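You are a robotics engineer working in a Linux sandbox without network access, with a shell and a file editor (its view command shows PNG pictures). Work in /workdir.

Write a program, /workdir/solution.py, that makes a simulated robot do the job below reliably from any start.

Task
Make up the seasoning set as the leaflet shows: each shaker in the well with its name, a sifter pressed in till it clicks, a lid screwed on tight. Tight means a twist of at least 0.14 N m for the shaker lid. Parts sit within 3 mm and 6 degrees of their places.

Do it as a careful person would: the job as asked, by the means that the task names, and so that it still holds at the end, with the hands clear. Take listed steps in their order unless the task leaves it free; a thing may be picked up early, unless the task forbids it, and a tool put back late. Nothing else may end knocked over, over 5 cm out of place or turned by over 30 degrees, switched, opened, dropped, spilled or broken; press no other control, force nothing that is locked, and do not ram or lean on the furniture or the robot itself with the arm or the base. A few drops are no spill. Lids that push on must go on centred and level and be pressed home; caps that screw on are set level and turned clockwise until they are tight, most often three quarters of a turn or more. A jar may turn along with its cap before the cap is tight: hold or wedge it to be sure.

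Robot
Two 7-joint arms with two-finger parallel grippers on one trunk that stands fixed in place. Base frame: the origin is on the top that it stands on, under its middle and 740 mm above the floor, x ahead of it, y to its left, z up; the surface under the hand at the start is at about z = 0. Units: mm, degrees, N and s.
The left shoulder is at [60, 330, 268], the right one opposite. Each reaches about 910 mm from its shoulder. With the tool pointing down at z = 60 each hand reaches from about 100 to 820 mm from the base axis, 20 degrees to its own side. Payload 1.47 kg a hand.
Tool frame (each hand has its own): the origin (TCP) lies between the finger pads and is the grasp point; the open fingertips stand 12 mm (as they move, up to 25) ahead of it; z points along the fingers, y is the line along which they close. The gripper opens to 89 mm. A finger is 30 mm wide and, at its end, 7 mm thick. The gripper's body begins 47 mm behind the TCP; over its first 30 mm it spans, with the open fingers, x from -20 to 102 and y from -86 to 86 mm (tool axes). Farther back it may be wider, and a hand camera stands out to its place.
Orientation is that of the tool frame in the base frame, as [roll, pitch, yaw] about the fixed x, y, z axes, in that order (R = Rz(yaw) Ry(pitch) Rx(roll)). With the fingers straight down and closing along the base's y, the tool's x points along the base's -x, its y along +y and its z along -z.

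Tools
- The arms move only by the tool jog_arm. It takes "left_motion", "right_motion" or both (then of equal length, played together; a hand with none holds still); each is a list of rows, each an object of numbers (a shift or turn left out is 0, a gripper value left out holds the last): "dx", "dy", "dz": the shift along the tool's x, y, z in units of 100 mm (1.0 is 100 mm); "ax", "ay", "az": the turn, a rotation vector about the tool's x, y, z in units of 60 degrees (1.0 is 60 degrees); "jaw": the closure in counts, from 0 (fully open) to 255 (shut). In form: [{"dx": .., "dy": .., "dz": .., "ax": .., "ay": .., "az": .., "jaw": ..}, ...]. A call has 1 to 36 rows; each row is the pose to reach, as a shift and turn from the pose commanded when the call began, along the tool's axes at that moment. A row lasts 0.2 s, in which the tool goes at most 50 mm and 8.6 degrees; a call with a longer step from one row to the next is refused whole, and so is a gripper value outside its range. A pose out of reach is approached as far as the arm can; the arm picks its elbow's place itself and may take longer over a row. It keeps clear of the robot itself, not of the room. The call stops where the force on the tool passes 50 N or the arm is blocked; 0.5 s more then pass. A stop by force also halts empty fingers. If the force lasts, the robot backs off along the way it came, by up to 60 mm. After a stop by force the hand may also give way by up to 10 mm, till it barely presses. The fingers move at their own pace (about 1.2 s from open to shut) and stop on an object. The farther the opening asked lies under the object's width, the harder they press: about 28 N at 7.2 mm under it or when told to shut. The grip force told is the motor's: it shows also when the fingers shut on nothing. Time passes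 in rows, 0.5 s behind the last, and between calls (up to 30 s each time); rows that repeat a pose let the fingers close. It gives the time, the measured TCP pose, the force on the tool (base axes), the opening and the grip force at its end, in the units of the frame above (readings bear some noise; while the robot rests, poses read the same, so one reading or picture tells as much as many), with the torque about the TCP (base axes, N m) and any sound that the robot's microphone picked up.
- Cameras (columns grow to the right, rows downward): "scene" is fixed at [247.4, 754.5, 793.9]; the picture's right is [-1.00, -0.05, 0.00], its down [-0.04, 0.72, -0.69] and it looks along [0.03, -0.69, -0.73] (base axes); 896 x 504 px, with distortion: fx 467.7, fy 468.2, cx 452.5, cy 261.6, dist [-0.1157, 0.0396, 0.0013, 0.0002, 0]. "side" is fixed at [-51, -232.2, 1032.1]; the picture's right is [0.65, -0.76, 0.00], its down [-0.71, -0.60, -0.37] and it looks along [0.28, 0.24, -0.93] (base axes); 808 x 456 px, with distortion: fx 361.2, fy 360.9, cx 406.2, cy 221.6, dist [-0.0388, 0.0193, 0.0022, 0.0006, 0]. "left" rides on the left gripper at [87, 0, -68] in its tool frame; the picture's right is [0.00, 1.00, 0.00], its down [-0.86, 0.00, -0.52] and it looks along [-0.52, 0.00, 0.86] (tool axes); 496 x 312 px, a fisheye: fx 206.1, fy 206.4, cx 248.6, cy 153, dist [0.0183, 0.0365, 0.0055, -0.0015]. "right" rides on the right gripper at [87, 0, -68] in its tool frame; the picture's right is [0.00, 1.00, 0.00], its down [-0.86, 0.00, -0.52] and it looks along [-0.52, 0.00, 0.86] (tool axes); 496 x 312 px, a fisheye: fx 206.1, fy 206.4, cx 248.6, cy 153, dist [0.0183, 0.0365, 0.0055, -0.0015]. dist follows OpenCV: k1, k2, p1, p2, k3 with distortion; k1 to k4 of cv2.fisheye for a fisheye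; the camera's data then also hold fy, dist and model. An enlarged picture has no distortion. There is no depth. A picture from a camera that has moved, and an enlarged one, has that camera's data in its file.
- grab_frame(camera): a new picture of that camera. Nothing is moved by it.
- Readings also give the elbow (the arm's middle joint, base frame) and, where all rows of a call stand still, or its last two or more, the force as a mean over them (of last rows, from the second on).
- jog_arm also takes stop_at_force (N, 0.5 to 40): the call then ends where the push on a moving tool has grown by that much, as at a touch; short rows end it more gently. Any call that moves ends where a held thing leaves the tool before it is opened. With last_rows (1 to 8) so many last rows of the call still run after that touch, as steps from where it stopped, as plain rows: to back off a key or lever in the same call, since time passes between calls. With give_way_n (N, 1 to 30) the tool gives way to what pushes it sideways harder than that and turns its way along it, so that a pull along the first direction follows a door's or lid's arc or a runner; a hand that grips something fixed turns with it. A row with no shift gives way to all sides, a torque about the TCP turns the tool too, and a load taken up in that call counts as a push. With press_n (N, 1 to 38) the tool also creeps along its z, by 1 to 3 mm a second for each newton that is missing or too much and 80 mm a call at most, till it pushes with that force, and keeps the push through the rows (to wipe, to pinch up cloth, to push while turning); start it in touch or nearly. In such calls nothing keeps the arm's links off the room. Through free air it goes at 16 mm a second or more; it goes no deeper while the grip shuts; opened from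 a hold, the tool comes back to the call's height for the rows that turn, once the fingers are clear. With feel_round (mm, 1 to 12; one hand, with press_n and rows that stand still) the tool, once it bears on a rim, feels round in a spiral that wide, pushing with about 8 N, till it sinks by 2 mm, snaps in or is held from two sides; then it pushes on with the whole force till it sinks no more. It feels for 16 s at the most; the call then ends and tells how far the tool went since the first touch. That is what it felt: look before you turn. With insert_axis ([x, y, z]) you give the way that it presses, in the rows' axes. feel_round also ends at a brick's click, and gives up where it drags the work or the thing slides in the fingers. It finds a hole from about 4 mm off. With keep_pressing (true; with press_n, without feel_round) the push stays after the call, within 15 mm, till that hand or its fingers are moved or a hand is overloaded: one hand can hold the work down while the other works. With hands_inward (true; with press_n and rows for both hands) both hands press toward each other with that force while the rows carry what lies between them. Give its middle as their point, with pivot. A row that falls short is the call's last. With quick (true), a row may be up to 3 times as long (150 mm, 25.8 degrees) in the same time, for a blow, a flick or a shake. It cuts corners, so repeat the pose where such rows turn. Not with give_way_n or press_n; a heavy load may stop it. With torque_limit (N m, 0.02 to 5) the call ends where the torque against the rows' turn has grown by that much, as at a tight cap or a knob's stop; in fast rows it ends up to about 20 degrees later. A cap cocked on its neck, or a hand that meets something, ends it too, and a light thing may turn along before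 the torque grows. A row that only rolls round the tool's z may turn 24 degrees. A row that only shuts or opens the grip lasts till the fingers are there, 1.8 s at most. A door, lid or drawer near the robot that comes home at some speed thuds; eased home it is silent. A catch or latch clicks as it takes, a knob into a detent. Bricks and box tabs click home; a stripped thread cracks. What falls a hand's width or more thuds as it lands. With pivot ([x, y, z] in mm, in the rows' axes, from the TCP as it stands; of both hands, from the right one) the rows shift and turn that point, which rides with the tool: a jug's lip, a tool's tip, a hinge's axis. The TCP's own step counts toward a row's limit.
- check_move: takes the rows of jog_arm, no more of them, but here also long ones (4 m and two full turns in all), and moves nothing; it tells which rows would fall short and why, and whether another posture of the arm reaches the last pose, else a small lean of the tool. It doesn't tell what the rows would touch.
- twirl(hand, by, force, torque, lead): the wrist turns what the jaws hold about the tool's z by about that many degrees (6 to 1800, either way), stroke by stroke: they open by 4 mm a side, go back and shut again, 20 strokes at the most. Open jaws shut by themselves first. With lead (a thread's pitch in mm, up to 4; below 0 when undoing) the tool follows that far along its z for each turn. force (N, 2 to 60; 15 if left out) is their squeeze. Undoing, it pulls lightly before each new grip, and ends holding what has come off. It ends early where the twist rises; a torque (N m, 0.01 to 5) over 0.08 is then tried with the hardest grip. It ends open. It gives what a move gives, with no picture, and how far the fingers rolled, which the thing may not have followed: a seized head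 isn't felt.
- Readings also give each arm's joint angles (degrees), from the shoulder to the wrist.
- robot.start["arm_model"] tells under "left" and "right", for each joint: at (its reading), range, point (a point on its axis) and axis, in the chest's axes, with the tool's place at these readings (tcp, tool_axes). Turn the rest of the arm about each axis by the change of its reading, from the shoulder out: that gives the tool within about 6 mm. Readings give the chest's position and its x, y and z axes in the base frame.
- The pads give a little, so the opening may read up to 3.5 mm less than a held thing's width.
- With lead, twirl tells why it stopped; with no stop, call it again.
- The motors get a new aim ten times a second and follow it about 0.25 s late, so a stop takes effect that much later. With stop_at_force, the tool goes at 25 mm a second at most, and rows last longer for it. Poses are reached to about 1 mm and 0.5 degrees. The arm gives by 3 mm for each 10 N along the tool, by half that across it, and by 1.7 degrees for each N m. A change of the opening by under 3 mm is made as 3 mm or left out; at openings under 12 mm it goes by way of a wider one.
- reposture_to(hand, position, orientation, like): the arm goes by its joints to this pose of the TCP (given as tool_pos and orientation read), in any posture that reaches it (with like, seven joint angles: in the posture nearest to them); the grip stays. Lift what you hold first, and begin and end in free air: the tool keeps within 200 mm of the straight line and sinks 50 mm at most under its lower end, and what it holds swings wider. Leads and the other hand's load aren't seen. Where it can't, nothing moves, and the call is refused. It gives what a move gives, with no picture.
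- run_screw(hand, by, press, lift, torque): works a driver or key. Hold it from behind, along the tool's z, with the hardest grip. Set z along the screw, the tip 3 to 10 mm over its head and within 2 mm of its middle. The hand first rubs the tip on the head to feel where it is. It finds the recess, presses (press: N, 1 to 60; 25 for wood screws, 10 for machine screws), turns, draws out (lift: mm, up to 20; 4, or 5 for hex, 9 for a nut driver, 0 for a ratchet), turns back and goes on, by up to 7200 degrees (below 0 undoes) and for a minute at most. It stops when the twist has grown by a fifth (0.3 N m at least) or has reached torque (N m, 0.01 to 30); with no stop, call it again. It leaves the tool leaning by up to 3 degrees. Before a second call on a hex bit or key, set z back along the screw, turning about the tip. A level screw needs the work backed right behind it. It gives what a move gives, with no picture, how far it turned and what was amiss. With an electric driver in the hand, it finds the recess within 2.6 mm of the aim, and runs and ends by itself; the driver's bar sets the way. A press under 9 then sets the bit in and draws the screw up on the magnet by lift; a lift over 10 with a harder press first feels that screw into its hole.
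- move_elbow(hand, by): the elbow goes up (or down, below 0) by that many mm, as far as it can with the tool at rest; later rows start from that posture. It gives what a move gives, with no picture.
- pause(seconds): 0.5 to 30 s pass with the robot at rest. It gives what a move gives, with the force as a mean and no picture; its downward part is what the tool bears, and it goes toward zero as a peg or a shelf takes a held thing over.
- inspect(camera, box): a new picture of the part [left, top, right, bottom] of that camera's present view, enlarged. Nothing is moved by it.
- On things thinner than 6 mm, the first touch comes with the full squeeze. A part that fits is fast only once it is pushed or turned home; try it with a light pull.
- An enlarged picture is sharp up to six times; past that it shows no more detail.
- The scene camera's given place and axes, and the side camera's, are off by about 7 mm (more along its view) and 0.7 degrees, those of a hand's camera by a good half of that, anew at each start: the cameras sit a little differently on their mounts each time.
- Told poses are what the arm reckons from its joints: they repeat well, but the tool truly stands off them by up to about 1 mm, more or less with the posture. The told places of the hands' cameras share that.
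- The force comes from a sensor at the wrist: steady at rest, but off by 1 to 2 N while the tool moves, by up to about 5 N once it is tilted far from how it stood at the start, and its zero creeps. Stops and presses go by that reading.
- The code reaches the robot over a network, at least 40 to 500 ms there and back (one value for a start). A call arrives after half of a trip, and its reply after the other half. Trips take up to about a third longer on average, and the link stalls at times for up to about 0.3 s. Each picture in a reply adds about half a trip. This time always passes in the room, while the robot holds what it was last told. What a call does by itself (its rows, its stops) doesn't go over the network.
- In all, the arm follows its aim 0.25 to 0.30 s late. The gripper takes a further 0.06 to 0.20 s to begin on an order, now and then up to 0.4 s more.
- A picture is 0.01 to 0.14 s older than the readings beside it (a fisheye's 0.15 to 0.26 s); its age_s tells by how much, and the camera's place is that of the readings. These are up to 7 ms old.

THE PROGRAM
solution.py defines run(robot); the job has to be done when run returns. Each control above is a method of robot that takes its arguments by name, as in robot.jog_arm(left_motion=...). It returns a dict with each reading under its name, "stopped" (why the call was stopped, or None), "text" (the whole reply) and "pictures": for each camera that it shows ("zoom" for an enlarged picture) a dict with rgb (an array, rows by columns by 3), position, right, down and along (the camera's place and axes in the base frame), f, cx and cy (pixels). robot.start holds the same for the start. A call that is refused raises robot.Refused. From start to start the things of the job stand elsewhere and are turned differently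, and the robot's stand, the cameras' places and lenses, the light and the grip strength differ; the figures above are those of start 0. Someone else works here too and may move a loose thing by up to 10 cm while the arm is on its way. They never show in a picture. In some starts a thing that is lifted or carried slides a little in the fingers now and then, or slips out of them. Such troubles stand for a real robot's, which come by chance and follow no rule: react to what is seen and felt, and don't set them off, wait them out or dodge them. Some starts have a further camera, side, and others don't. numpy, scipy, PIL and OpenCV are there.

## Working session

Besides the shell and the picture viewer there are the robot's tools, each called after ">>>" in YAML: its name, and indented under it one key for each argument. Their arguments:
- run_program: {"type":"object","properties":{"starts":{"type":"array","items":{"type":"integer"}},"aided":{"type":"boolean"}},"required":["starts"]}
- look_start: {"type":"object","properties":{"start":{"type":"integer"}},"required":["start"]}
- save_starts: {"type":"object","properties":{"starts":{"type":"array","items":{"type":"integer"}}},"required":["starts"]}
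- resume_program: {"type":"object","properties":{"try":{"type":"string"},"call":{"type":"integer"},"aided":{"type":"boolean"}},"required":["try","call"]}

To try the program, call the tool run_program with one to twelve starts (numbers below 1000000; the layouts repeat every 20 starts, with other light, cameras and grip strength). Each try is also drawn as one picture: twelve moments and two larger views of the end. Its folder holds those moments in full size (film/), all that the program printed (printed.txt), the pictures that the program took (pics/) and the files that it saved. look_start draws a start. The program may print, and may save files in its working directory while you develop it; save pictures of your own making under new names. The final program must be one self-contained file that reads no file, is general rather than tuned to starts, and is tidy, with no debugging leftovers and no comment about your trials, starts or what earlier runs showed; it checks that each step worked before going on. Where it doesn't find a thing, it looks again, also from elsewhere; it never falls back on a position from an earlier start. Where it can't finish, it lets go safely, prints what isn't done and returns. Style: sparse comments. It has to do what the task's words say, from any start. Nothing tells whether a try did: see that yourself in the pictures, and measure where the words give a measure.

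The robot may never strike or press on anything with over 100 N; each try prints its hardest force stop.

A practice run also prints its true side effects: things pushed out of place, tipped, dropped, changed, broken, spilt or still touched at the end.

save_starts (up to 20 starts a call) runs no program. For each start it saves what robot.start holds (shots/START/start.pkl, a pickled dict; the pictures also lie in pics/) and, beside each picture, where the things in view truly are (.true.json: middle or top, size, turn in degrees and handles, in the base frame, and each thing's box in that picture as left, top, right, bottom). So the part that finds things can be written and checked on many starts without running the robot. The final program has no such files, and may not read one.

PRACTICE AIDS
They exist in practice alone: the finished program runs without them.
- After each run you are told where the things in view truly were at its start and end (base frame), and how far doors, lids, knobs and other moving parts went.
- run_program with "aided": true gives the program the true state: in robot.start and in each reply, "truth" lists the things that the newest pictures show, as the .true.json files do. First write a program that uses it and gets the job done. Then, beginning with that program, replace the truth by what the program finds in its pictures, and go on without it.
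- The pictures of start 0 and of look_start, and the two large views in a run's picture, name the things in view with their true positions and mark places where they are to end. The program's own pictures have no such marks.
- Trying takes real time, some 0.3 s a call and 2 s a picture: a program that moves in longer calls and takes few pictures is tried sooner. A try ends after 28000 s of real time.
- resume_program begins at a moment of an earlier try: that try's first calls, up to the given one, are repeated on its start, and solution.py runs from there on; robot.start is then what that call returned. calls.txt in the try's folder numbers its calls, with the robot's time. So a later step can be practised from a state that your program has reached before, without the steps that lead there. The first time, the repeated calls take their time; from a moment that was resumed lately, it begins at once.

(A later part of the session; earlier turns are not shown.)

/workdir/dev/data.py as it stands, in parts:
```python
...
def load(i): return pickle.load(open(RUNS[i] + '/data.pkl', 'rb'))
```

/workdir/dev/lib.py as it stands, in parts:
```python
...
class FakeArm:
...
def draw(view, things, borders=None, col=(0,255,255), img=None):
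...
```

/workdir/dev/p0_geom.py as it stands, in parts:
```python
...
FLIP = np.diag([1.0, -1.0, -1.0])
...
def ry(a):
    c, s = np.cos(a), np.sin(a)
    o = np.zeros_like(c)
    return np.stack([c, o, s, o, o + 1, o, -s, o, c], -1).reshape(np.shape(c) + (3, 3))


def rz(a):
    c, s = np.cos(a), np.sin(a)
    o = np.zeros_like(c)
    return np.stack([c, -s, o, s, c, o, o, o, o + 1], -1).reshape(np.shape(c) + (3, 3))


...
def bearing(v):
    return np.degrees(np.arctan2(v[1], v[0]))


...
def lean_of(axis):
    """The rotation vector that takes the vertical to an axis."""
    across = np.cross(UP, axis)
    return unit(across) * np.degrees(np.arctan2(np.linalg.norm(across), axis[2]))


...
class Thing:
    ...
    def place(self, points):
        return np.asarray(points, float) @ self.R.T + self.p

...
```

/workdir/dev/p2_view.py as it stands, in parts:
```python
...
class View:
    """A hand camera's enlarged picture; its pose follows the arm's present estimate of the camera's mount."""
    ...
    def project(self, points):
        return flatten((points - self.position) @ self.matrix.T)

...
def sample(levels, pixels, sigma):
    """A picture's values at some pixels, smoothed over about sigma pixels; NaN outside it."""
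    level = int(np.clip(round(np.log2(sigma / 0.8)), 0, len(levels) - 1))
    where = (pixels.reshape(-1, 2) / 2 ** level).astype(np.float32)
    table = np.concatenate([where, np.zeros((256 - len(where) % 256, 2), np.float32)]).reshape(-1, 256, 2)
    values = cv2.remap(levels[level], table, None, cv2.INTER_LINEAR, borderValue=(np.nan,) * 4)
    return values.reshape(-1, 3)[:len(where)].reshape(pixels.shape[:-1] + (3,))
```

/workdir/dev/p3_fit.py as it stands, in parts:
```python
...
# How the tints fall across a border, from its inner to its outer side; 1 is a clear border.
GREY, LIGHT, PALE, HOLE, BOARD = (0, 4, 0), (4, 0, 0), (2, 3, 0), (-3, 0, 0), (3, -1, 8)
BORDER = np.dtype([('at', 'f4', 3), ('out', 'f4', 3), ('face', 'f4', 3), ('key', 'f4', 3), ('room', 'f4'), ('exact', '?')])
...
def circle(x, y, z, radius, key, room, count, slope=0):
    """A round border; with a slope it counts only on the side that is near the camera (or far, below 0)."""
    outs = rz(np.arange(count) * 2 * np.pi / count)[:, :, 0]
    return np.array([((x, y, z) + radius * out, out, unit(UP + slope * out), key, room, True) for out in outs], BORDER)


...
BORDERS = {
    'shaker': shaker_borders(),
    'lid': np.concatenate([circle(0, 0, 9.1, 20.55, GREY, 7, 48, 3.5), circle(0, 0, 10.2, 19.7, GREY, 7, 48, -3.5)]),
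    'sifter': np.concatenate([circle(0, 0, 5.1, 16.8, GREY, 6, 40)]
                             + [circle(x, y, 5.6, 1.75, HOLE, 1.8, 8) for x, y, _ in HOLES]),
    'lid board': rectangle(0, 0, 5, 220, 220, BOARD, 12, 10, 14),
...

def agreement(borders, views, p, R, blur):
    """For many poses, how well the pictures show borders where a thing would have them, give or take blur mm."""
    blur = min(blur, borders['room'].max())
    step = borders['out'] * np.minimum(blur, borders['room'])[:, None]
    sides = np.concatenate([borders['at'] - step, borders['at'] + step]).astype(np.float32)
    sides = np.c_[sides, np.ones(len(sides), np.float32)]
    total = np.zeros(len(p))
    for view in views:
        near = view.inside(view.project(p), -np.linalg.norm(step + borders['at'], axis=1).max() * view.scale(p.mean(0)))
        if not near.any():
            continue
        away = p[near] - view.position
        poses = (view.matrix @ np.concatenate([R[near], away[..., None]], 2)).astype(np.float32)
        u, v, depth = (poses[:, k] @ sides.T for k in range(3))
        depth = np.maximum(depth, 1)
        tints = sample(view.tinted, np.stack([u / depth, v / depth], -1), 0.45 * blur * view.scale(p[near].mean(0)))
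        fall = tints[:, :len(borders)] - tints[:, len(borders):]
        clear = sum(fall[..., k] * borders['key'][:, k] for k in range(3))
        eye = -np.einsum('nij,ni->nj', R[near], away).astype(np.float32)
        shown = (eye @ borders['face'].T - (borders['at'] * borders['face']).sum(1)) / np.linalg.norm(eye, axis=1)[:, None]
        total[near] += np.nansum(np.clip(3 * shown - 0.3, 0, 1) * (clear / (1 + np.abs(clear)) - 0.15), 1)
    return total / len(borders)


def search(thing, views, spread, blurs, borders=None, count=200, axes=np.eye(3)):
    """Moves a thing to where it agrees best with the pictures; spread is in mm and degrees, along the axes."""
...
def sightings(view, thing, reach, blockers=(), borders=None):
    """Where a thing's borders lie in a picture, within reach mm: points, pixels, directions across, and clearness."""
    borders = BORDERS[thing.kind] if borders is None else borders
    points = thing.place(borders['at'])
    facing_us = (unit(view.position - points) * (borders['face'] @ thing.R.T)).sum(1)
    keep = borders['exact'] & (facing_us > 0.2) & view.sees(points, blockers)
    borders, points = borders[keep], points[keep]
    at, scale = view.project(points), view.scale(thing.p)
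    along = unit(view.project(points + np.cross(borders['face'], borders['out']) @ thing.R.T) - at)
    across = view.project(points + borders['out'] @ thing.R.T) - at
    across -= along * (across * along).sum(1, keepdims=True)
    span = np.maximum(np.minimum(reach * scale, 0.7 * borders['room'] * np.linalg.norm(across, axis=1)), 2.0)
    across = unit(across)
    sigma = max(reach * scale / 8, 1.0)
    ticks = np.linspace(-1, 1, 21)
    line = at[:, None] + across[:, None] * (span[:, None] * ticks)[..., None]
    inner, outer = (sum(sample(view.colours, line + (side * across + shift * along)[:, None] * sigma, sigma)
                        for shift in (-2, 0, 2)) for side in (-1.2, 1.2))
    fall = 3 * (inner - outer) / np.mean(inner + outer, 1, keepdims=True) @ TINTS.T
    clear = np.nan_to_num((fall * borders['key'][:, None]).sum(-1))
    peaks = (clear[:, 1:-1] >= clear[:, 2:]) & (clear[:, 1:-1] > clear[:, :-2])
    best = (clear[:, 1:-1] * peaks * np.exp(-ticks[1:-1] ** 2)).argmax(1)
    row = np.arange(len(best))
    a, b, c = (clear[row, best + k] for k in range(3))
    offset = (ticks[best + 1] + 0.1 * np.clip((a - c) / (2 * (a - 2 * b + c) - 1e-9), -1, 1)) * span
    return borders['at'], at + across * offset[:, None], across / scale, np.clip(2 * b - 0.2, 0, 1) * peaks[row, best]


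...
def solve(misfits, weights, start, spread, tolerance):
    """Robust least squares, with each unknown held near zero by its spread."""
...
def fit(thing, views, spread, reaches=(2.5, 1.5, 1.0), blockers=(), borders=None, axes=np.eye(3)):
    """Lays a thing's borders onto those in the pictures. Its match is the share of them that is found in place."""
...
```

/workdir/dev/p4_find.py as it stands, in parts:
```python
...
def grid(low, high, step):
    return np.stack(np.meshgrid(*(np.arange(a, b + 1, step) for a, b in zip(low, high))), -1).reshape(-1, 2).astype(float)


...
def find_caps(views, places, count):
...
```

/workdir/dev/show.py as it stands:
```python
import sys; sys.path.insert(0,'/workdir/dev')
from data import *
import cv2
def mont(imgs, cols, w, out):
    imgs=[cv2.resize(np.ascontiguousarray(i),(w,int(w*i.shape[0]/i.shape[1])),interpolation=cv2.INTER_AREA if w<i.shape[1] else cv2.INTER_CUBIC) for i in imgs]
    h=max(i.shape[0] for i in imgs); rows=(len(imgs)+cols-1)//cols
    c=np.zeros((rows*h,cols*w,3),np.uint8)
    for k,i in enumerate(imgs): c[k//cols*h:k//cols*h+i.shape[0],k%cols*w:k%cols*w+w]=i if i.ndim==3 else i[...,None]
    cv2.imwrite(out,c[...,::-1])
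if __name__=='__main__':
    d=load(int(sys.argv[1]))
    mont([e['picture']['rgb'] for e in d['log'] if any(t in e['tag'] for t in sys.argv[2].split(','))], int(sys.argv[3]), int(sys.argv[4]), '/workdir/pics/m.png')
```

```bash
cd /workdir && head -n 130 runs/012_start3/printed.txt | cut -c1-200
```

```text
#104 t116 cpu15.4 survey: {'garlic': np.int64(0), 'paprika': np.int64(1), 'basil': np.int64(2), 'pepper': np.int64(3)} [-3.7 -2.1  1.9  0.2  0.1  0.2] [ 1.4 -1.2  0.9  0.2  0.1 -0.3]
  block [299.4 104.3  15. ] tilt 0.0 yaw -84.7 s0.00 m0.92
  leaflet [541.4  83.  132.3] tilt 27.0 yaw -86.5 s0.77 m0.41
  shaker board [318.7 379.8   5. ] tilt 0.0 yaw 0.2 s1.69 m0.46
  lid board [ 325.8 -214.1    5. ] tilt 0.0 yaw -0.8 s1.78 m0.69
  shaker [272.7 425.7  46.6] tilt 0.7 yaw -7.2 s1.02 m0.00
  shaker [253.9 355.4  46.5] tilt 0.2 yaw 1.9 s0.69 m0.00
  shaker [345.8 310.8  46.4] tilt 0.7 yaw -11.8 s0.62 m0.00
  shaker [364.3 472.2  46.7] tilt 0.6 yaw 73.9 s0.52 m0.00
  lid [ 191.5 -271.3    9.8] tilt 1.4 yaw -0.0 s0.83 m0.83
  sifter [ 253.7 -213.1   15.5] tilt 1.1 yaw 29.5 s0.81 m0.81
  sifter [ 254.8 -141.    15.6] tilt 0.8 yaw 29.3 s0.79 m0.79
  sifter [ 345.3 -124.3   15.6] tilt 0.4 yaw 0.3 s0.75 m0.75
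  sifter [ 365.9 -229.8   15.5] tilt 1.1 yaw 56.5 s0.75 m0.75
  lid [ 406.9 -308.9   19.8] tilt 3.5 yaw 0.7 s0.73 m0.73
  lid [ 325.4 -286.4   20.3] tilt 3.8 yaw 1.4 s0.70 m0.70
  lid [ 400.3 -167.8   19.5] tilt 0.6 yaw -0.5 s0.69 m0.69
#113 t137 cpu0.5 examine: right basil [346.6 312.8  45.9] tilt 0.0 yaw 77.8 s0.34 m0.83 | truth basil shaker d=[-0.4  1.8 -0.1] tilt 0 yaw 79.0
#133 t163 cpu0.0 take: left p [345.7 310.6  68.3] head 78 slant 0 w 42.1 load [ 0.3  0.  22.4] lean [0. 0.]
#139 t169 cpu0.1 gauge_load: load [ 0.9  0.3 22. ] lean [0.3 0.1] | truth basil shaker d=[-0.4 -0.3  0.2] tilt 0 yaw 5.0
#140 t169 cpu0.1 gauge_seat: basil [315.4  66.7  46.2] vs nominal [-0. -0. -0.] head 5
   release at [315.6  66.1  46.8] F [-0.3, 0.6, 0.6]
#162 t198 cpu0.4 examine: left garlic [365.  471.3  45.6] tilt 0.0 yaw 74.7 s0.30 m0.82 | truth garlic shaker d=[-1.  -0.7 -0.4] tilt 0 yaw -106.0
#179 t220 cpu0.0 take: left p [365.1 471.6  66.6] head 164 slant 0 w 42.1 load [ 0.1 -0.  20.9] lean [0. 0.]
#186 t231 cpu0.1 gauge_load: load [ 0.5 -0.9 20.4] lean [ 0.2 -0. ] | truth garlic shaker d=[-0.8 -0.7  0. ] tilt 0 yaw -84.0
#187 t231 cpu0.0 gauge_seat: garlic [299.6 214.8  45.8] vs nominal [-0.   0.  -0.4] head -174
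   release at [299.9 214.5  46.6] F [-0.1, -0.2, 0.1]
#201 t252 cpu0.4 examine: left paprika [273.1 425.7  45.7] tilt 0.0 yaw -7.6 s0.35 m0.90 | truth paprika shaker d=[-0.9 -0.3 -0.3] tilt 0 yaw -98.0
#216 t268 cpu0.0 take: left p [272.5 425.3  68.3] head 82 slant 0 w 42.1 load [ 0.3  0.  22.6] lean [0. 0.]
   !! fetch/glide jog_arm the paprika has slipped out of the left hand
the paprika has slipped out of the left hand
#223 t276 cpu1.0 seek: shaker [273.  425.3  90.6]
  shaker [253.9 355.4  46.5] tilt 0.2 yaw 1.9 s0.69 m0.00
  lid [ 191.5 -271.3    9.8] tilt 1.4 yaw -0.0 s0.83 m0.83
  sifter [ 253.7 -213.1   15.5] tilt 1.1 yaw 29.5 s0.81 m0.81
  sifter [ 254.8 -141.    15.6] tilt 0.8 yaw 29.3 s0.79 m0.79
  sifter [ 345.3 -124.3   15.6] tilt 0.4 yaw 0.3 s0.75 m0.75
  sifter [ 365.9 -229.8   15.5] tilt 1.1 yaw 56.5 s0.75 m0.75
  lid [ 406.9 -308.9   19.8] tilt 3.5 yaw 0.7 s0.73 m0.73
  lid [ 325.4 -286.4   20.3] tilt 3.8 yaw 1.4 s0.70 m0.70
  lid [ 400.3 -167.8   19.5] tilt 0.6 yaw -0.5 s0.69 m0.69
  shaker [277.8 411.6  46.4] tilt 0.1 yaw 87.9 s0.29 m0.00
#229 t284 cpu0.4 examine: left paprika [277.7 411.5  45.7] tilt 0.0 yaw -2.0 s0.26 m0.82 | truth paprika shaker d=[-0.3 -0.5 -0.3] tilt 0 yaw -93.0
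#238 t297 cpu0.0 take: left p [277.6 411.6  67.5] head -92 slant 0 w 42.1 load [ 0.2  0.  21.8] lean [0. 0.]
#246 t307 cpu0.1 gauge_load: load [ 0.6 -0.8 21.5] lean [ 0.3 -0. ] | truth paprika shaker d=[-0.9 -0.4 -0.4] tilt 0 yaw -174.0
#247 t307 cpu0.0 gauge_seat: paprika [307.  140.   45.5] vs nominal [-0.1  0.   0. ] head -174
   release at [307.3 139.6  46.2] F [-0.1, 0.3, 0.5]
#260 t328 cpu0.5 examine: left pepper [254.  355.6  45.6] tilt 0.0 yaw 1.5 s0.29 m0.91 | truth pepper shaker d=[-1.  -0.4 -0.4] tilt 0 yaw 1.0
#268 t339 cpu0.0 take: left p [259.3 355.   66.8] head 2 slant 20 w 42.1 load [ 2.6 -0.  21.4] lean [  0. -20.]
   release at [259.8 360.   45.7] F [-0.5, 0.3, 0.3]
#275 t349 cpu0.2 put_down: pepper [259.8 360.   46. ] tilt 0.0 yaw 0.0 s0.00 m0.00 slant 20
#282 t356 cpu0.5 examine: left pepper [259.7 359.7  45.8] tilt 0.0 yaw 0.2 s0.33 m0.91 | truth pepper shaker d=[-1.3 -0.3 -0.2] tilt 0 yaw 0.0
#300 t376 cpu0.0 take: left p [260.  358.7  67.2] head -90 slant 0 w 42.1 load [-0.4  0.  21.5] lean [0. 0.]
the left arm finds no way to [328. -58. 112.]
the left arm finds no way to [328. -58. 112.]
the left arm finds no way to [328. -58. 112.]
the left arm finds no way to [328. -58. 112.]
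   release at [334.8 375.   45.9] F [-0.2, -0.1, 0.3]
#307 t389 cpu1.0 put_down: pepper [334.8 375.   46. ] tilt 0.0 yaw 90.0 s0.00 m0.00 slant 0
#313 t396 cpu0.3 examine: left pepper [333.9 374.2  45.7] tilt 0.0 yaw 0.1 s0.28 m0.90 | truth pepper shaker d=[-0.1 -0.8 -0.3] tilt 0 yaw 90.0
#324 t410 cpu0.0 take: left p [334.5 374.7  67.2] head 0 slant 0 w 42.1 load [-0.6  0.  21.4] lean [0. 0.]
#333 t421 cpu0.0 gauge_load: load [ 0.1  0.3 20.6] lean [0.2 0. ] | truth pepper shaker d=[-0.3 -0.8  0.6] tilt 0 yaw 96.0
#334 t421 cpu0.1 gauge_seat: pepper [323.   -8.   45.8] vs nominal [ 0.1 -0.  -0.4] head 6
   release at [323.3  -8.3  46.7] F [-0.7, 0.4, 0.0]
#356 t453 cpu0.3 examine: right sifter [ 365.7 -229.3   15.9] tilt 0.0 yaw 56.8 s0.94 m0.93 | truth sifter d=[-0.3  1.7 -0.1] tilt 0 yaw -3.0
#371 t468 cpu0.0 take: right p [ 364.4 -229.3   39.5] head -108 slant 0 w 32.4 load [-0.3 -0.  23.6] lean [0. 0.]
#378 t479 cpu0.1 gauge_load: load [ 0.6  1.8 22.9] lean [ 0.  -0.7] | truth sifter d=[-0.7  1.6  0.4] tilt 0 yaw -69.0
#379 t479 cpu0.1 gauge_seat: garlic [300.4 217.4  80.7] vs nominal [1.2 1.7 0.1] head -174
   release at [300.4 217.3  83.3] F [-0.6, -0.3, 0.7]
   #397 press_sifter jog_arm [300.1 219.9 109.9] w 0.0  ['heard: snap']
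the right arm fell short
#417 t526 cpu0.4 examine: left sifter [ 344.  -126.2   15.2] tilt 0.0 yaw 1.4 s0.93 m0.93 | truth sifter d=[-1.  -0.2 -0.8] tilt 0 yaw 1.0
the fingers did not get round the sifter
#440 t555 cpu0.2 examine: left sifter [ 254.1 -143.4   15.4] tilt 0.0 yaw 30.0 s0.90 m0.90 | truth sifter d=[-0.9 -0.4 -0.6] tilt 0 yaw 90.0
#451 t568 cpu0.0 take: left p [ 253.9 -143.6   38.9] head 60 slant 0 w 33.6 load [-0.   0.  23.5] lean [0. 0.]
#459 t581 cpu0.1 gauge_load: load [ 2.7 -0.4 21.8] lean [-0.1 -0.6] | truth sifter d=[-1.3 -0.9  1.6] tilt 0 yaw -159.0
#460 t581 cpu0.1 gauge_seat: paprika [307.5 139.9  80.2] vs nominal [ 0.4 -1.3 -0.4] head -174
the sifter did not go in
#468 t590 cpu0.1 gauge_load: load [ 2.7 -0.8 21.5] lean [-0.1 -0.8] | truth sifter d=[-2.2 -1.2  1.5] tilt 1 yaw -159.0
#469 t590 cpu0.0 gauge_seat: paprika [307.9 139.7  80. ] vs nominal [ 0.8 -1.5 -0.6] head -174
the sifter did not go in
#476 t598 cpu0.1 gauge_load: load [ 3.1 -0.7 21.3] lean [-0.2 -1. ] | truth sifter d=[-2.5 -1.1  1.7] tilt 1 yaw -159.0
#477 t598 cpu0.1 gauge_seat: paprika [307.9 139.7  80. ] vs nominal [ 0.9 -1.5 -0.6] head -174
the sifter did not go in
#485 t606 cpu0.1 gauge_load: load [ 3.5 -0.8 21.2] lean [-0.2 -0.9] | truth sifter d=[-2.1 -1.   1.6] tilt 1 yaw -159.0
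#486 t606 cpu0.1 gauge_seat: paprika [307.8 139.7  80. ] vs nominal [ 0.7 -1.5 -0.6] head -174
the sifter did not go in
   release at [170.2  75.    7.3] F [-0.3, 0.1, 0.5]
#508 t636 cpu0.6 put_down: sifter [170.2  75.    5.5] tilt 0.0 yaw 75.2 s0.00 m0.00 slant 1
#517 t648 cpu0.9 examine: left sifter [ 253.7 -215.4   15.9] tilt 0.0 yaw 30.0 s0.94 m0.94 | truth sifter d=[-0.3 -0.4 -0.1] tilt 0 yaw 90.0
#526 t659 cpu0.0 take: left p [ 253.8 -215.8   40. ] head -30 slant 0 w 33.6 load [-0.3 -0.  24.1] lean [0. 0.]
#534 t671 cpu0.0 gauge_load: load [ 1.2 -0.6 24.3] lean [0.3 0.2] | truth sifter d=[-0.7 -0.2 -0. ] tilt 1 yaw -54.0
#535 t671 cpu0.1 gauge_seat: paprika [307.6 139.7  80. ] vs nominal [ 0.5 -1.5 -0.7] head -174
   release at [307.6 139.6  82. ] F [-0.4, 0.4, 1.0]
   #557 press_sifter jog_arm [308.1 139.2 110. ] w 0.0  ['heard: snap']
the left arm fell short
#572 t715 cpu0.3 examine: right sifter [169.5  73.5   6. ] tilt 0.0 yaw 13.9 s0.92 m0.91 | truth sifter d=[-0.5  1.5 -0. ] tilt 0 yaw 74.0
#587 t732 cpu0.0 take: right p [169.7  73.2  29.3] head 29 slant 0 w 32.4 load [-0.2  0.  23.3] lean [0. 0.]
#594 t741 cpu0.0 gauge_load: load [-1.8  1.6 24.4] lean [-0.1  0.7] | truth sifter d=[ 0.4  2.  -0.4] tilt 0 yaw -129.0
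#595 t741 cpu0.0 gauge_seat: basil [315.2  68.4  80.9] vs nominal [0.1 1.8 0.2] head -174
   release at [316.2  68.1  84.8] F [-0.1, -0.3, 0.4]
   #615 press_sifter jog_arm [315.6  70.4 110.1] w 0.0  ['heard: snap']
the right arm fell short
the sifter is not where it was seen
#648 t809 cpu0.9 seek: sifter [ 344.  -126.2   15.2]
  lid [ 191.5 -271.3    9.8] tilt 1.4 yaw -0.0 s0.83 m0.83
  lid [ 406.9 -308.9   19.8] tilt 3.5 yaw 0.7 s0.73 m0.73
  lid [ 325.4 -286.4   20.3] tilt 3.8 yaw 1.4 s0.70 m0.70
  sifter [ 310.3 -165.    16.1] tilt 1.0 yaw 33.0 s0.86 m0.86
  lid [ 398.5 -171.3   28.4] tilt 64.5 yaw 7.5 s0.80 m0.80
  lid [ 392.7 -183.8    5. ] tilt 56.1 yaw 36.6 s0.46 m0.46
#664 t834 cpu0.4 examine: left sifter [ 310.5 -167.4   15.4] tilt 0.0 yaw 34.4 s0.94 m0.94 | truth sifter d=[-0.5 -0.4 -0.6] tilt 0 yaw -26.0
#674 t847 cpu0.0 take: left p [ 310.8 -167.7   39.9] head -146 slant 0 w 33.6 load [ 0.  -0.  24.4] lean [0. 0.]
#679 t854 cpu0.1 gauge_load: load [-2.8  0.5 25.2] lean [0.2 0.7] | truth sifter d=[-1.3 -0.4 -0.6] tilt 0 yaw 126.0
#680 t854 cpu0.0 gauge_seat: pepper [323.   -8.1  78.9] vs nominal [ 0.  -0.1 -1.7] head 6
   release at [322.7  -8.8  81.1] F [-0.4, 0.5, 1.3]
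   #698 press_sifter jog_arm [323.7  -9.5 110.2] w 0.0  ['heard: snap']
the left arm fell short
#712 t904 cpu0.3 examine: right lid [ 407.3 -307.3   19.8] tilt 0.0 yaw 10.0 s0.86 m0.91 | truth shaker lid d=[-0.7  1.7 -0.2] tilt 0 yaw 178.0
#721 t916 cpu0.0 take: right p [ 407.  -307.1   38.7] head -140 slant 0 w 40.7 load [-0.2  0.  18.9] lean [0. 0.]
#730 t928 cpu0.1 gauge_load: load [ 7.6  0.7 13.2] lean [-0.1 -3.3] | truth shaker lid d=[-7.2 -0.2  5.4] tilt 0 yaw 144.0
#731 t928 cpu0.0 gauge_seat: garlic [301.5 218.4  81.5] vs nominal [2.4 2.7 1.3] head -174
the lid did not go in
#746 t942 cpu0.0 gauge_load: load [ 5.7  1.7 14.7] lean [-0.3 -7. ] | truth shaker lid d=[-5.4  1.3  3.9] tilt 0 yaw 143.0
#747 t942 cpu0.0 gauge_seat: garlic [301.2 218.2  81.6] vs nominal [2.  2.4 1.4] head -174
the lid did not go in
the lid is not seen clearly in the fingers
   release at [335.  344.7  24.2] F [-0.4, 0.6, 0.3]
#760 t960 cpu0.6 put_down: lid [335.  344.7  20. ] tilt 0.0 yaw 0.0 s0.00 m0.00 slant 7
#774 t990 cpu0.4 examine: left lid [340.1 345.2  19.7] tilt 0.0 yaw 3.9 s0.95 m0.95 | truth shaker lid d=[-0.9 -0.8 -0.3] tilt 0 yaw 166.0
```

View /workdir/runs/012_start3/film.png

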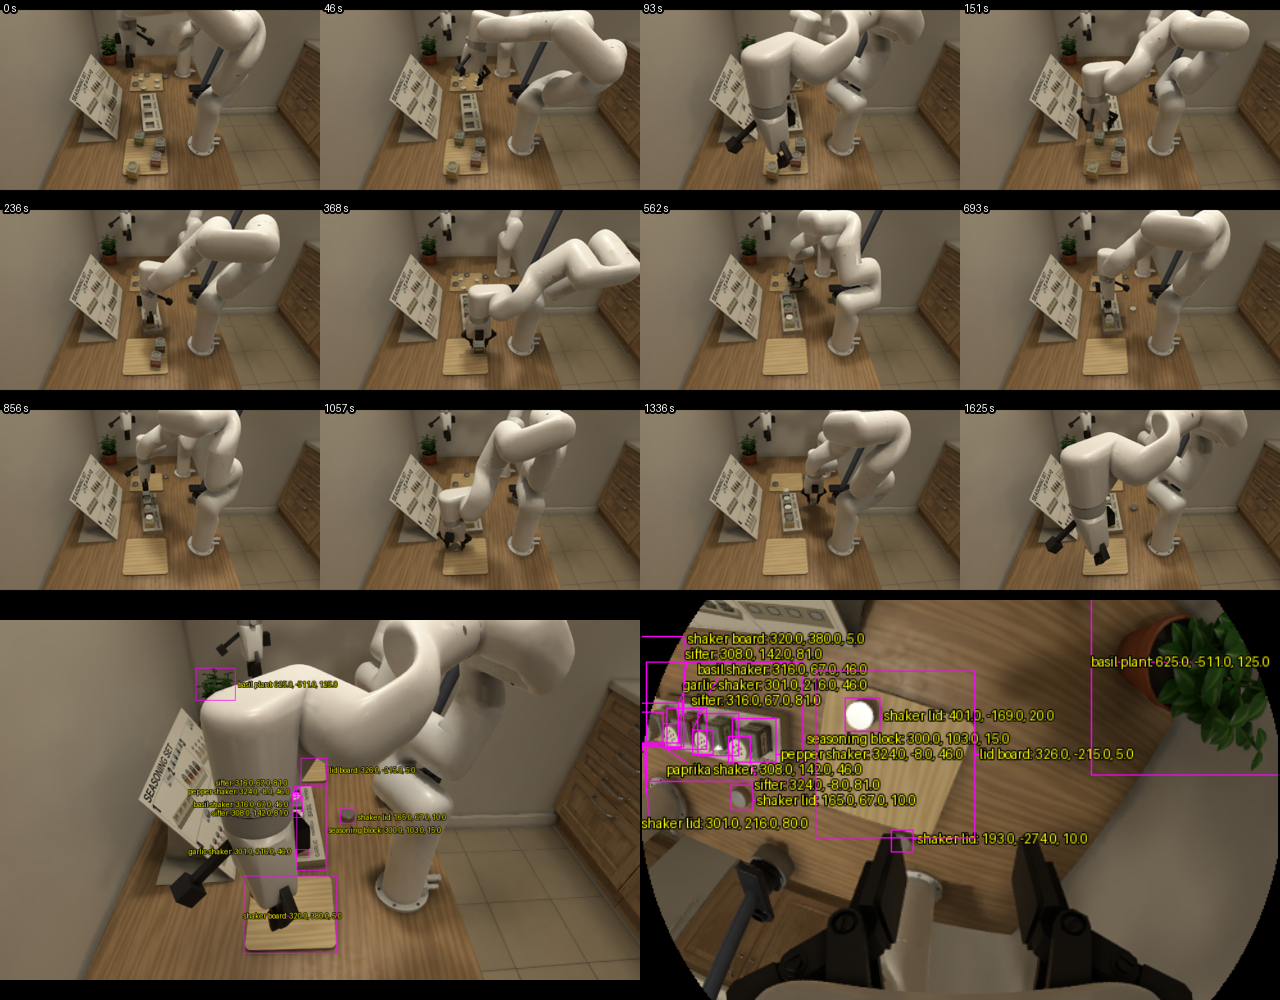

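```bash
cd /workdir/dev && cat > lg.py <<'E'
from lib import *
def getlog(run):
    r=glob.glob('/workdir/runs/%s*'%run)[0]
    d=pickle.load(open(r+'/log.pkl','rb'))
    for k,e in enumerate(d['log']): e['k']=k+1
    final={s:[e['mount'] for e in d['log'] if e['side']==s][-1] for s in ('left','right')}
    for e in d['log']:
        if e['picture'] is not None:
            a=FakeArm(e['side']); a.mount=final[e['side']]; e['view']=lambda e=e,a=a: View(e['picture'],a,e['width'])
    return d['log']
def held_of(e):
    k,p,R=e['load']; return Thing(k,e['p']+e['R']@p,e['R']@R)
def true_near(e,kind,p):
    c=[t for t in (e['truth'] or []) if t['name'].endswith({'lid':'shaker lid'}.get(kind,kind))]
    return min(c,key=lambda t:np.linalg.norm(t['centre']-p)) if c else None
def label(img,s):
    cv2.putText(img,s,(5,22),0,0.7,(255,255,0),2); return img
E
cat > t_a.py <<'E'
from lg import *
L=getlog('012'); I=[]
E=[e for e in L if 'gauge_load' in e['where']]
for e in [e for e in E if e['load'][0]=='lid'][:1]+[e for e in E if e['k'] in (1110,1153)]+[e for e in E if e['k'] in (378,459,139)]:
    I.append(label(draw(e['view'](),[held_of(e)]),'%d %s'%(e['k'],e['side'])))
mont(I,3,440,'/workdir/pics/m.png')
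E
python3 t_a.py
```

```text
(no output)
```

View /workdir/pics/m.png

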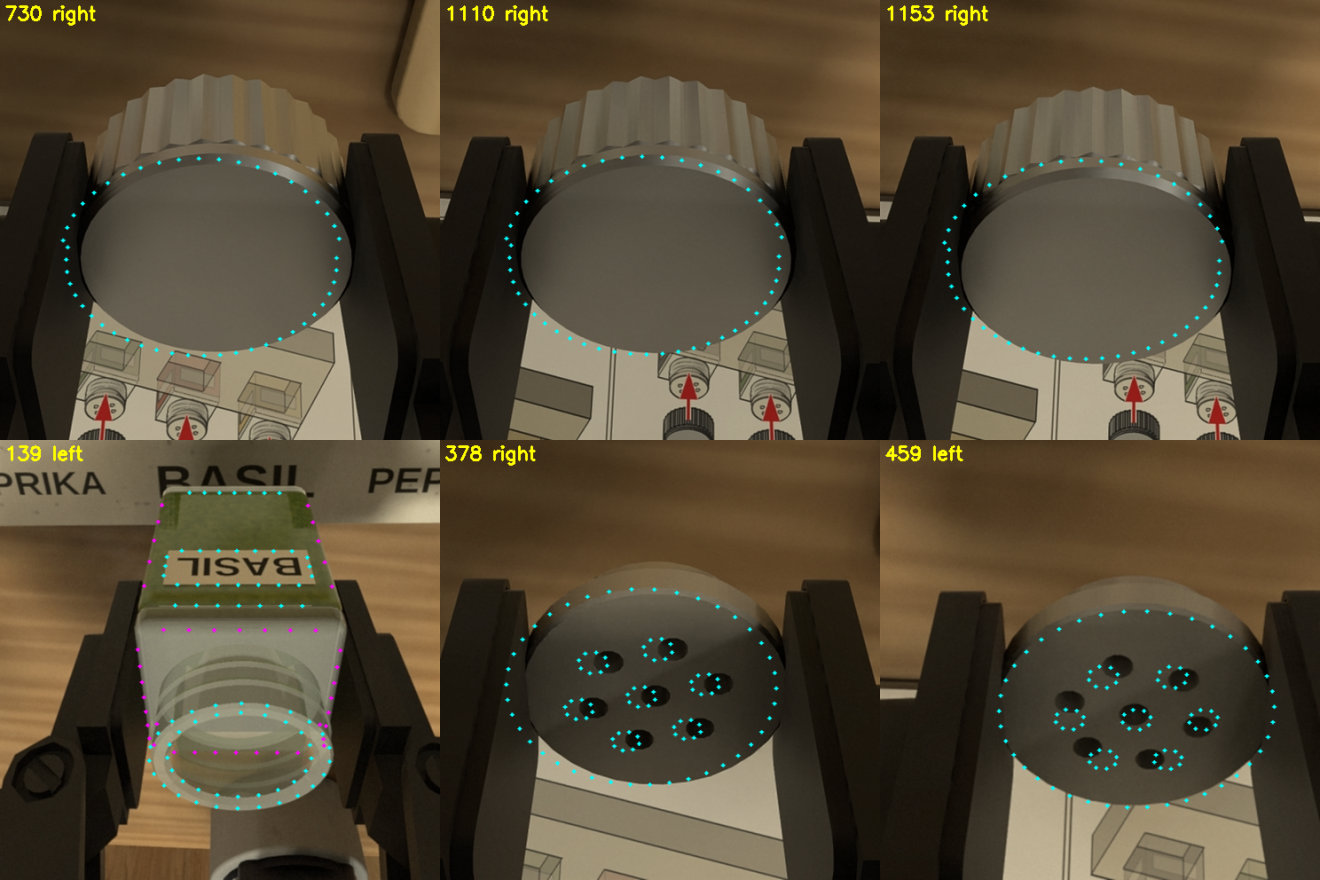

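```bash
cd /workdir/dev && python3 - <<'E'
s=open('p3_fit.py').read()
s=s.replace("GREY, LIGHT, PALE, HOLE, BOARD = (0, 4, 0), (4, 0, 0), (2, 3, 0), (-3, 0, 0), (3, -1, 8)","GREY, LIGHT, PALE, HOLE, BOARD, ANY = (0, 4, 0), (4, 0, 0), (2, 3, 0), (-3, 0, 0), (3, -1, 8), (0, 0, 0)")
s=s.replace('''def agreement(borders''','''def clearness(fall, key):
    clear = sum(fall[..., k] * key[..., k] for k in range(3))
    return clear if key.any(-1).all() else np.where(key.any(-1), clear, 4 * np.linalg.norm(fall, axis=-1))


def agreement(borders''')
s=s.replace('''        fall = tints[:, :len(borders)] - tints[:, len(borders):]
        clear = sum(fall[..., k] * borders['key'][:, k] for k in range(3))
''','''        clear = clearness(tints[:, :len(borders)] - tints[:, len(borders):], borders['key'])
''')
s=s.replace("clear = np.nan_to_num((fall * borders['key'][:, None]).sum(-1))","clear = np.nan_to_num(clearness(fall, borders['key'][:, None]))")
open('p3_fit.py','w').write(s)
E
cat > t_a.py <<'E'
from lg import *
L=getlog('012'); I=[]
# polar unwrapping about the top centre, in the top plane
def polar(v,t,z,r0,r1):
    a=np.radians(np.arange(0,360,0.75))[None,:]+0*np.arange(1)[:,None]; r=np.arange(r0,r1,0.04)[:,None]
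    az=bearing((v.position-t.p)@t.R); a=a+np.radians(az)-np.pi
    P=t.place(np.stack([r*np.cos(a),r*np.sin(a),0*r*a+z],-1))
    im=np.nan_to_num(sample(v.colours,v.project(P),0.7)); im=np.clip(im*220/np.percentile(im,98),0,255).astype(np.uint8)
    for k in range(int(r0)+1,int(r1)+1): cv2.putText(im,'%d-'%k,(0,int((k-r0)/0.04)+4),0,0.4,(0,255,255),1)
    return im
E=[e for e in L if 'examine' in e['where'] and e['picture'] is not None]
for k in range(0,len(E)-1,2):
    vs=[E[k]['view'](),E[k+1]['view']()]
    if not 356-12<E[k]['k']<1000: continue
    c=vs[0].position; ray=np.linalg.solve(vs[0].matrix,[248,248,1]); p=c+ray*(20-c[2])/ray[2]
    f=find_caps(vs,grid(p[:2]-18,p[:2]+18,6),1)
    if f: 
        t=f[0]; print(E[k]['k'],t.kind,t.p,t.tilt)
        I.append(polar(vs[0],t,t.half[2],*((13,19.5) if t.kind=='sifter' else (16.5,23))))
mont(I[:4]+I[-4:],2,600,'/workdir/pics/m.png')
E
python3 t_a.py
```

```text
353 sifter [ 365.72 -229.31   15.99] 0.26390545727731296
412 sifter [ 344.02 -126.18   15.16] 0.08455260902775813
437 sifter [ 254.11 -143.36   15.34] 0.14940770763350714
513 sifter [ 253.74 -215.36   15.95] 0.3282852726185887
569 sifter [169.52  73.46   6.06] 0.1564276052391607
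659 sifter [ 310.53 -167.4    15.41] 0.10230909273634894
709 lid [ 407.23 -307.32   20.42] 2.182176461694019
771 lid [340.09 345.27  19.68] 0.3509223299539674
818 lid [366.35 346.34  19.87] 0.3937317845283885
875 lid [168.52  61.38   9.87] 0.45062622921740936
910 lid [ 325.7  -285.97   20.49] 2.0394339329918076
950 lid [168.26  60.22   9.71] 0.39304224476978533
```

View /workdir/pics/m.png

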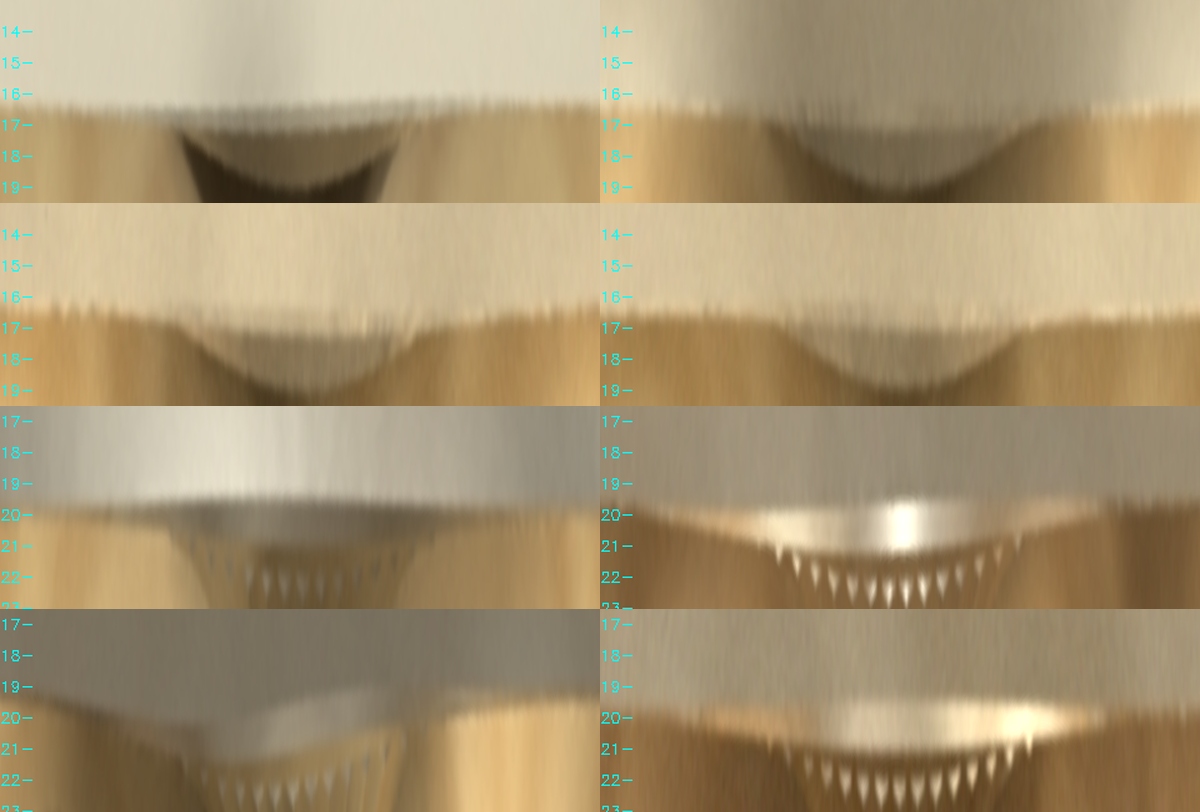

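```bash
cd /workdir/dev && python3 - <<'E'
s=open('p3_fit.py').read()
s=s.replace('''

def clearness(''','''
# Caps in the fingers lie in shadow and in front of anything; so does a sifter in its shaker.
CLOSE_BORDERS = {
    'shaker': BORDERS['shaker'],
    'lid': np.concatenate([circle(0, 0, 10, 19.65, ANY, 3, 72), circle(0, 0, -10, 20.7, ANY, 4, 48, 50)]),
    'sifter': np.concatenate([circle(0, 0, 5.5, 16.4, ANY, 3, 56), circle(0, 0, 1.5, 17, ANY, 2, 32, 50), BORDERS['sifter'][40:]]),
}


def clearness(''')
open('p3_fit.py','w').write(s)
E
cat > t_held.py <<'E'
from lg import *
def see_held(held, view, axes):
    borders = CLOSE_BORDERS[held.kind]
    plain = borders[:88] if held.kind == 'sifter' else borders
    held = search(held, [view], (3, 1.2, 3, 0, 6, 0), (3, 3, 2.5, 2, 1.5, 1), plain, 300, axes)
    if held.kind == 'sifter':
        R = held.R @ rz(np.radians(np.arange(0, 60, 3.0)))
        held.R = R[agreement(borders, [view], np.tile(held.p, (len(R), 1)), R, 1.8).argmax()]
    roll = 3 * (held.kind == 'sifter')
    held = search(held, [view], (1, 0.5, 1, 1, 2, roll), (1.5, 1, 0.7, 0.5, 0.4), borders, 200, axes)
    return fit(held, [view], (3, 3, 3, 2, 4, roll + 0.5), (0.8, 0.5), borders=borders, axes=axes)
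if __name__=='__main__':
  L=getlog(sys.argv[1]); I=[]; rng=np.random.default_rng(1); last=None
  for e in L:
    if e['load'] is not None and 'fetch' in e['where']: first=e['load']
    if 'gauge_load' not in e['where']: continue
    k,p,R=first; v=e['view'](); out=[]
    for n in range(7):
        d=rng.uniform(-1,1,3)*(5,0,5)*bool(n); a=rng.uniform(-10,10)*bool(n)
        h=see_held(Thing(k,e['p']+e['R']@(p+d),e['R']@ry(np.radians(a))@R),v,e['R'])
        out.append(np.r_[(h.p-e['p'])@e['R'],lean_of(FLIP@e['R'].T@h.R[:,2])[:2],h.match,h.score])
        if n==0: I.append(label(draw(v,[h],CLOSE_BORDERS[k]),'%d'%e['k']))
    out=np.array(out); print(e['k'],e['side'][0],k,'prior',p,'est',out[0],'maxdev',np.abs(out-np.median(out,0)).max(0)[[0,2,4]])
  mont(I[4::3][:12],4,330,'/workdir/pics/m.png')
E
python3 t_held.py 012
```

```text
139 l shaker prior [ 0.3   0.   22.41] est [ 0.85  0.22 22.    0.39  0.06  0.85  0.11] maxdev [0.   0.   0.01]
186 l shaker prior [ 0.11 -0.   20.85] est [ 0.45 -0.89 20.38  0.27  0.01  0.71  0.07] maxdev [0.   0.01 0.01]
246 l shaker prior [ 0.22  0.   21.83] est [ 0.56 -0.82 21.5   0.43 -0.04  0.76  0.09] maxdev [0. 0. 0.]
333 l shaker prior [-0.59  0.   21.42] est [ 0.02  0.28 20.67  0.25  0.05  0.86  0.12] maxdev [0. 0. 0.]
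378 r sifter prior [-0.33 -0.   23.63] est [-0.46  1.77 23.87 -0.06 -0.21  0.96  0.38] maxdev [0.6  0.56 0.52]
459 l sifter prior [-0.01  0.   23.45] est [-0.35 -0.23 24.53 -0.67  2.48  0.82  0.26] maxdev [1.56 1.48 2.28]
468 l sifter prior [-0.01  0.   23.45] est [ 0.79 -0.71 23.23 -0.04  0.41  0.96  0.39] maxdev [4.21 3.75 2.92]
476 l sifter prior [-0.01  0.   23.45] est [ 0.77 -0.62 23.31 -0.06  0.51  0.95  0.38] maxdev [1.78 1.71 3.11]
485 l sifter prior [-0.01  0.   23.45] est [-0.02 -0.68 24.38 -0.31  2.04  0.81  0.25] maxdev [1.05 0.99 1.36]
534 l sifter prior [-0.26 -0.   24.09] est [ 0.38 -0.59 25.07  0.76  0.53  0.96  0.4 ] maxdev [0.09 0.08 0.08]
594 r sifter prior [-0.15  0.   23.28] est [-1.77  1.66 24.29 -0.28  0.62  0.95  0.37] maxdev [0.28 0.26 0.26]
679 l sifter prior [ 0.04 -0.   24.43] est [-3.01  0.46 25.32  0.31  0.95  0.93  0.3 ] maxdev [0.11 0.1  0.09]
730 r lid prior [-0.2   0.   18.88] est [-1.52  2.01 20.98  0.11  4.73  0.76  0.28] maxdev [0.13 0.3  0.28]
746 r lid prior [-0.2   0.   18.88] est [-1.81  1.53 21.09 -0.34  1.2   0.75  0.26] maxdev [1.57 1.69 4.34]
754 r lid prior [-0.2   0.   18.88] est [-0.5   1.52 19.14 -0.61 -3.55  0.9   0.31] maxdev [1.79 1.6  3.82]
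794 l lid prior [-0.22 -0.   18.42] est [-0.77  0.21 18.3   0.18  0.21  0.88  0.33] maxdev [0.03 0.02 0.02]
798 l lid prior [-0.22 -0.   18.42] est [-0.81  0.35 18.01  0.18  0.21  0.88  0.34] maxdev [0.01 0.01 0.01]
802 l lid prior [-0.22 -0.   18.42] est [-0.52  0.32 18.12  0.13  0.29  0.87  0.31] maxdev [0.01 0.01 0.01]
806 l lid prior [-0.22 -0.   18.42] est [-0.64  0.47 18.08  0.12  0.25  0.87  0.31] maxdev [0.01 0.01 0.01]
842 l lid prior [ 0.29 -0.   18.45] est [-1.97  0.49 18.56  0.03  0.28  0.89  0.33] maxdev [0.11 0.08 0.08]
846 l lid prior [ 0.29 -0.   18.45] est [-1.4   0.57 18.37  0.04  0.21  0.87  0.31] maxdev [0.05 0.04 0.03]
850 l lid prior [ 0.29 -0.   18.45] est [-1.93  0.33 18.26  0.05  0.26  0.87  0.3 ] maxdev [0.08 0.06 0.06]
854 l lid prior [ 0.29 -0.   18.45] est [-1.76  0.13 18.55  0.04  0.2   0.87  0.33] maxdev [0.05 0.04 0.04]
893 r lid prior [-0.21 -0.   18.51] est [-0.96  1.64 20.06  0.57  4.61  0.75  0.28] maxdev [0.19 0.13 0.15]
929 r lid prior [-0.2  0.  19.5] est [-1.69  1.8  19.19 -0.21  0.16  0.87  0.33] maxdev [0.01 0.01 0.01]
973 l lid prior [-0.25  0.   18.91] est [-1.63  0.43 18.67  0.11  0.36  0.88  0.33] maxdev [0.01 0.01 0.01]
977 l lid prior [-0.25  0.   18.91] est [-1.64  0.6  18.79  0.1   0.3   0.89  0.33] maxdev [0. 0. 0.]
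981 l lid prior [-0.25  0.   18.91] est [-1.66  0.51 18.86  0.05  0.32  0.87  0.33] maxdev [0. 0. 0.]
985 l lid prior [-0.25  0.   18.91] est [-1.68  0.51 18.76  0.08  0.33  0.88  0.33] maxdev [0. 0. 0.]
1027 r lid prior [-0.66  0.   18.7 ] est [-1.9   1.88 18.92 -0.24  0.39  0.88  0.33] maxdev [0.02 0.02 0.02]
1062 l lid prior [ 0.07  0.   18.96] est [-0.13  0.54 18.98  0.39  0.34  0.89  0.34] maxdev [0.01 0.   0.  ]
1066 l lid prior [ 0.07  0.   18.96] est [-0.    0.51 18.63  0.41  0.25  0.89  0.34] maxdev [0.01 0.01 0.01]
1070 l lid prior [ 0.07  0.   18.96] est [-0.21  0.66 18.71  0.43  0.24  0.89  0.33] maxdev [0.03 0.02 0.02]
1074 l lid prior [ 0.07  0.   18.96] est [-0.21  0.65 18.71  0.45  0.25  0.89  0.33] maxdev [0.01 0.01 0.01]
1110 r lid prior [-0.01  0.   19.43] est [-0.08  1.73 19.48 -0.38  0.33  0.89  0.33] maxdev [0.02 0.01 0.04]
1119 r lid prior [-0.01  0.   19.43] est [  0.54   1.43  15.35   3.43 -12.15   0.61   0.21] maxdev [0.06 0.07 0.04]
1153 r lid prior [ 0.36 -0.   18.68] est [-1.49  1.81 18.93 -0.15  0.57  0.89  0.33] maxdev [0.04 0.03 0.04]
1169 r lid prior [ 0.36 -0.   18.68] est [-1.89  1.48 19.02  0.3  -3.14  0.89  0.31] maxdev [0.01 0.01 0.01]
```

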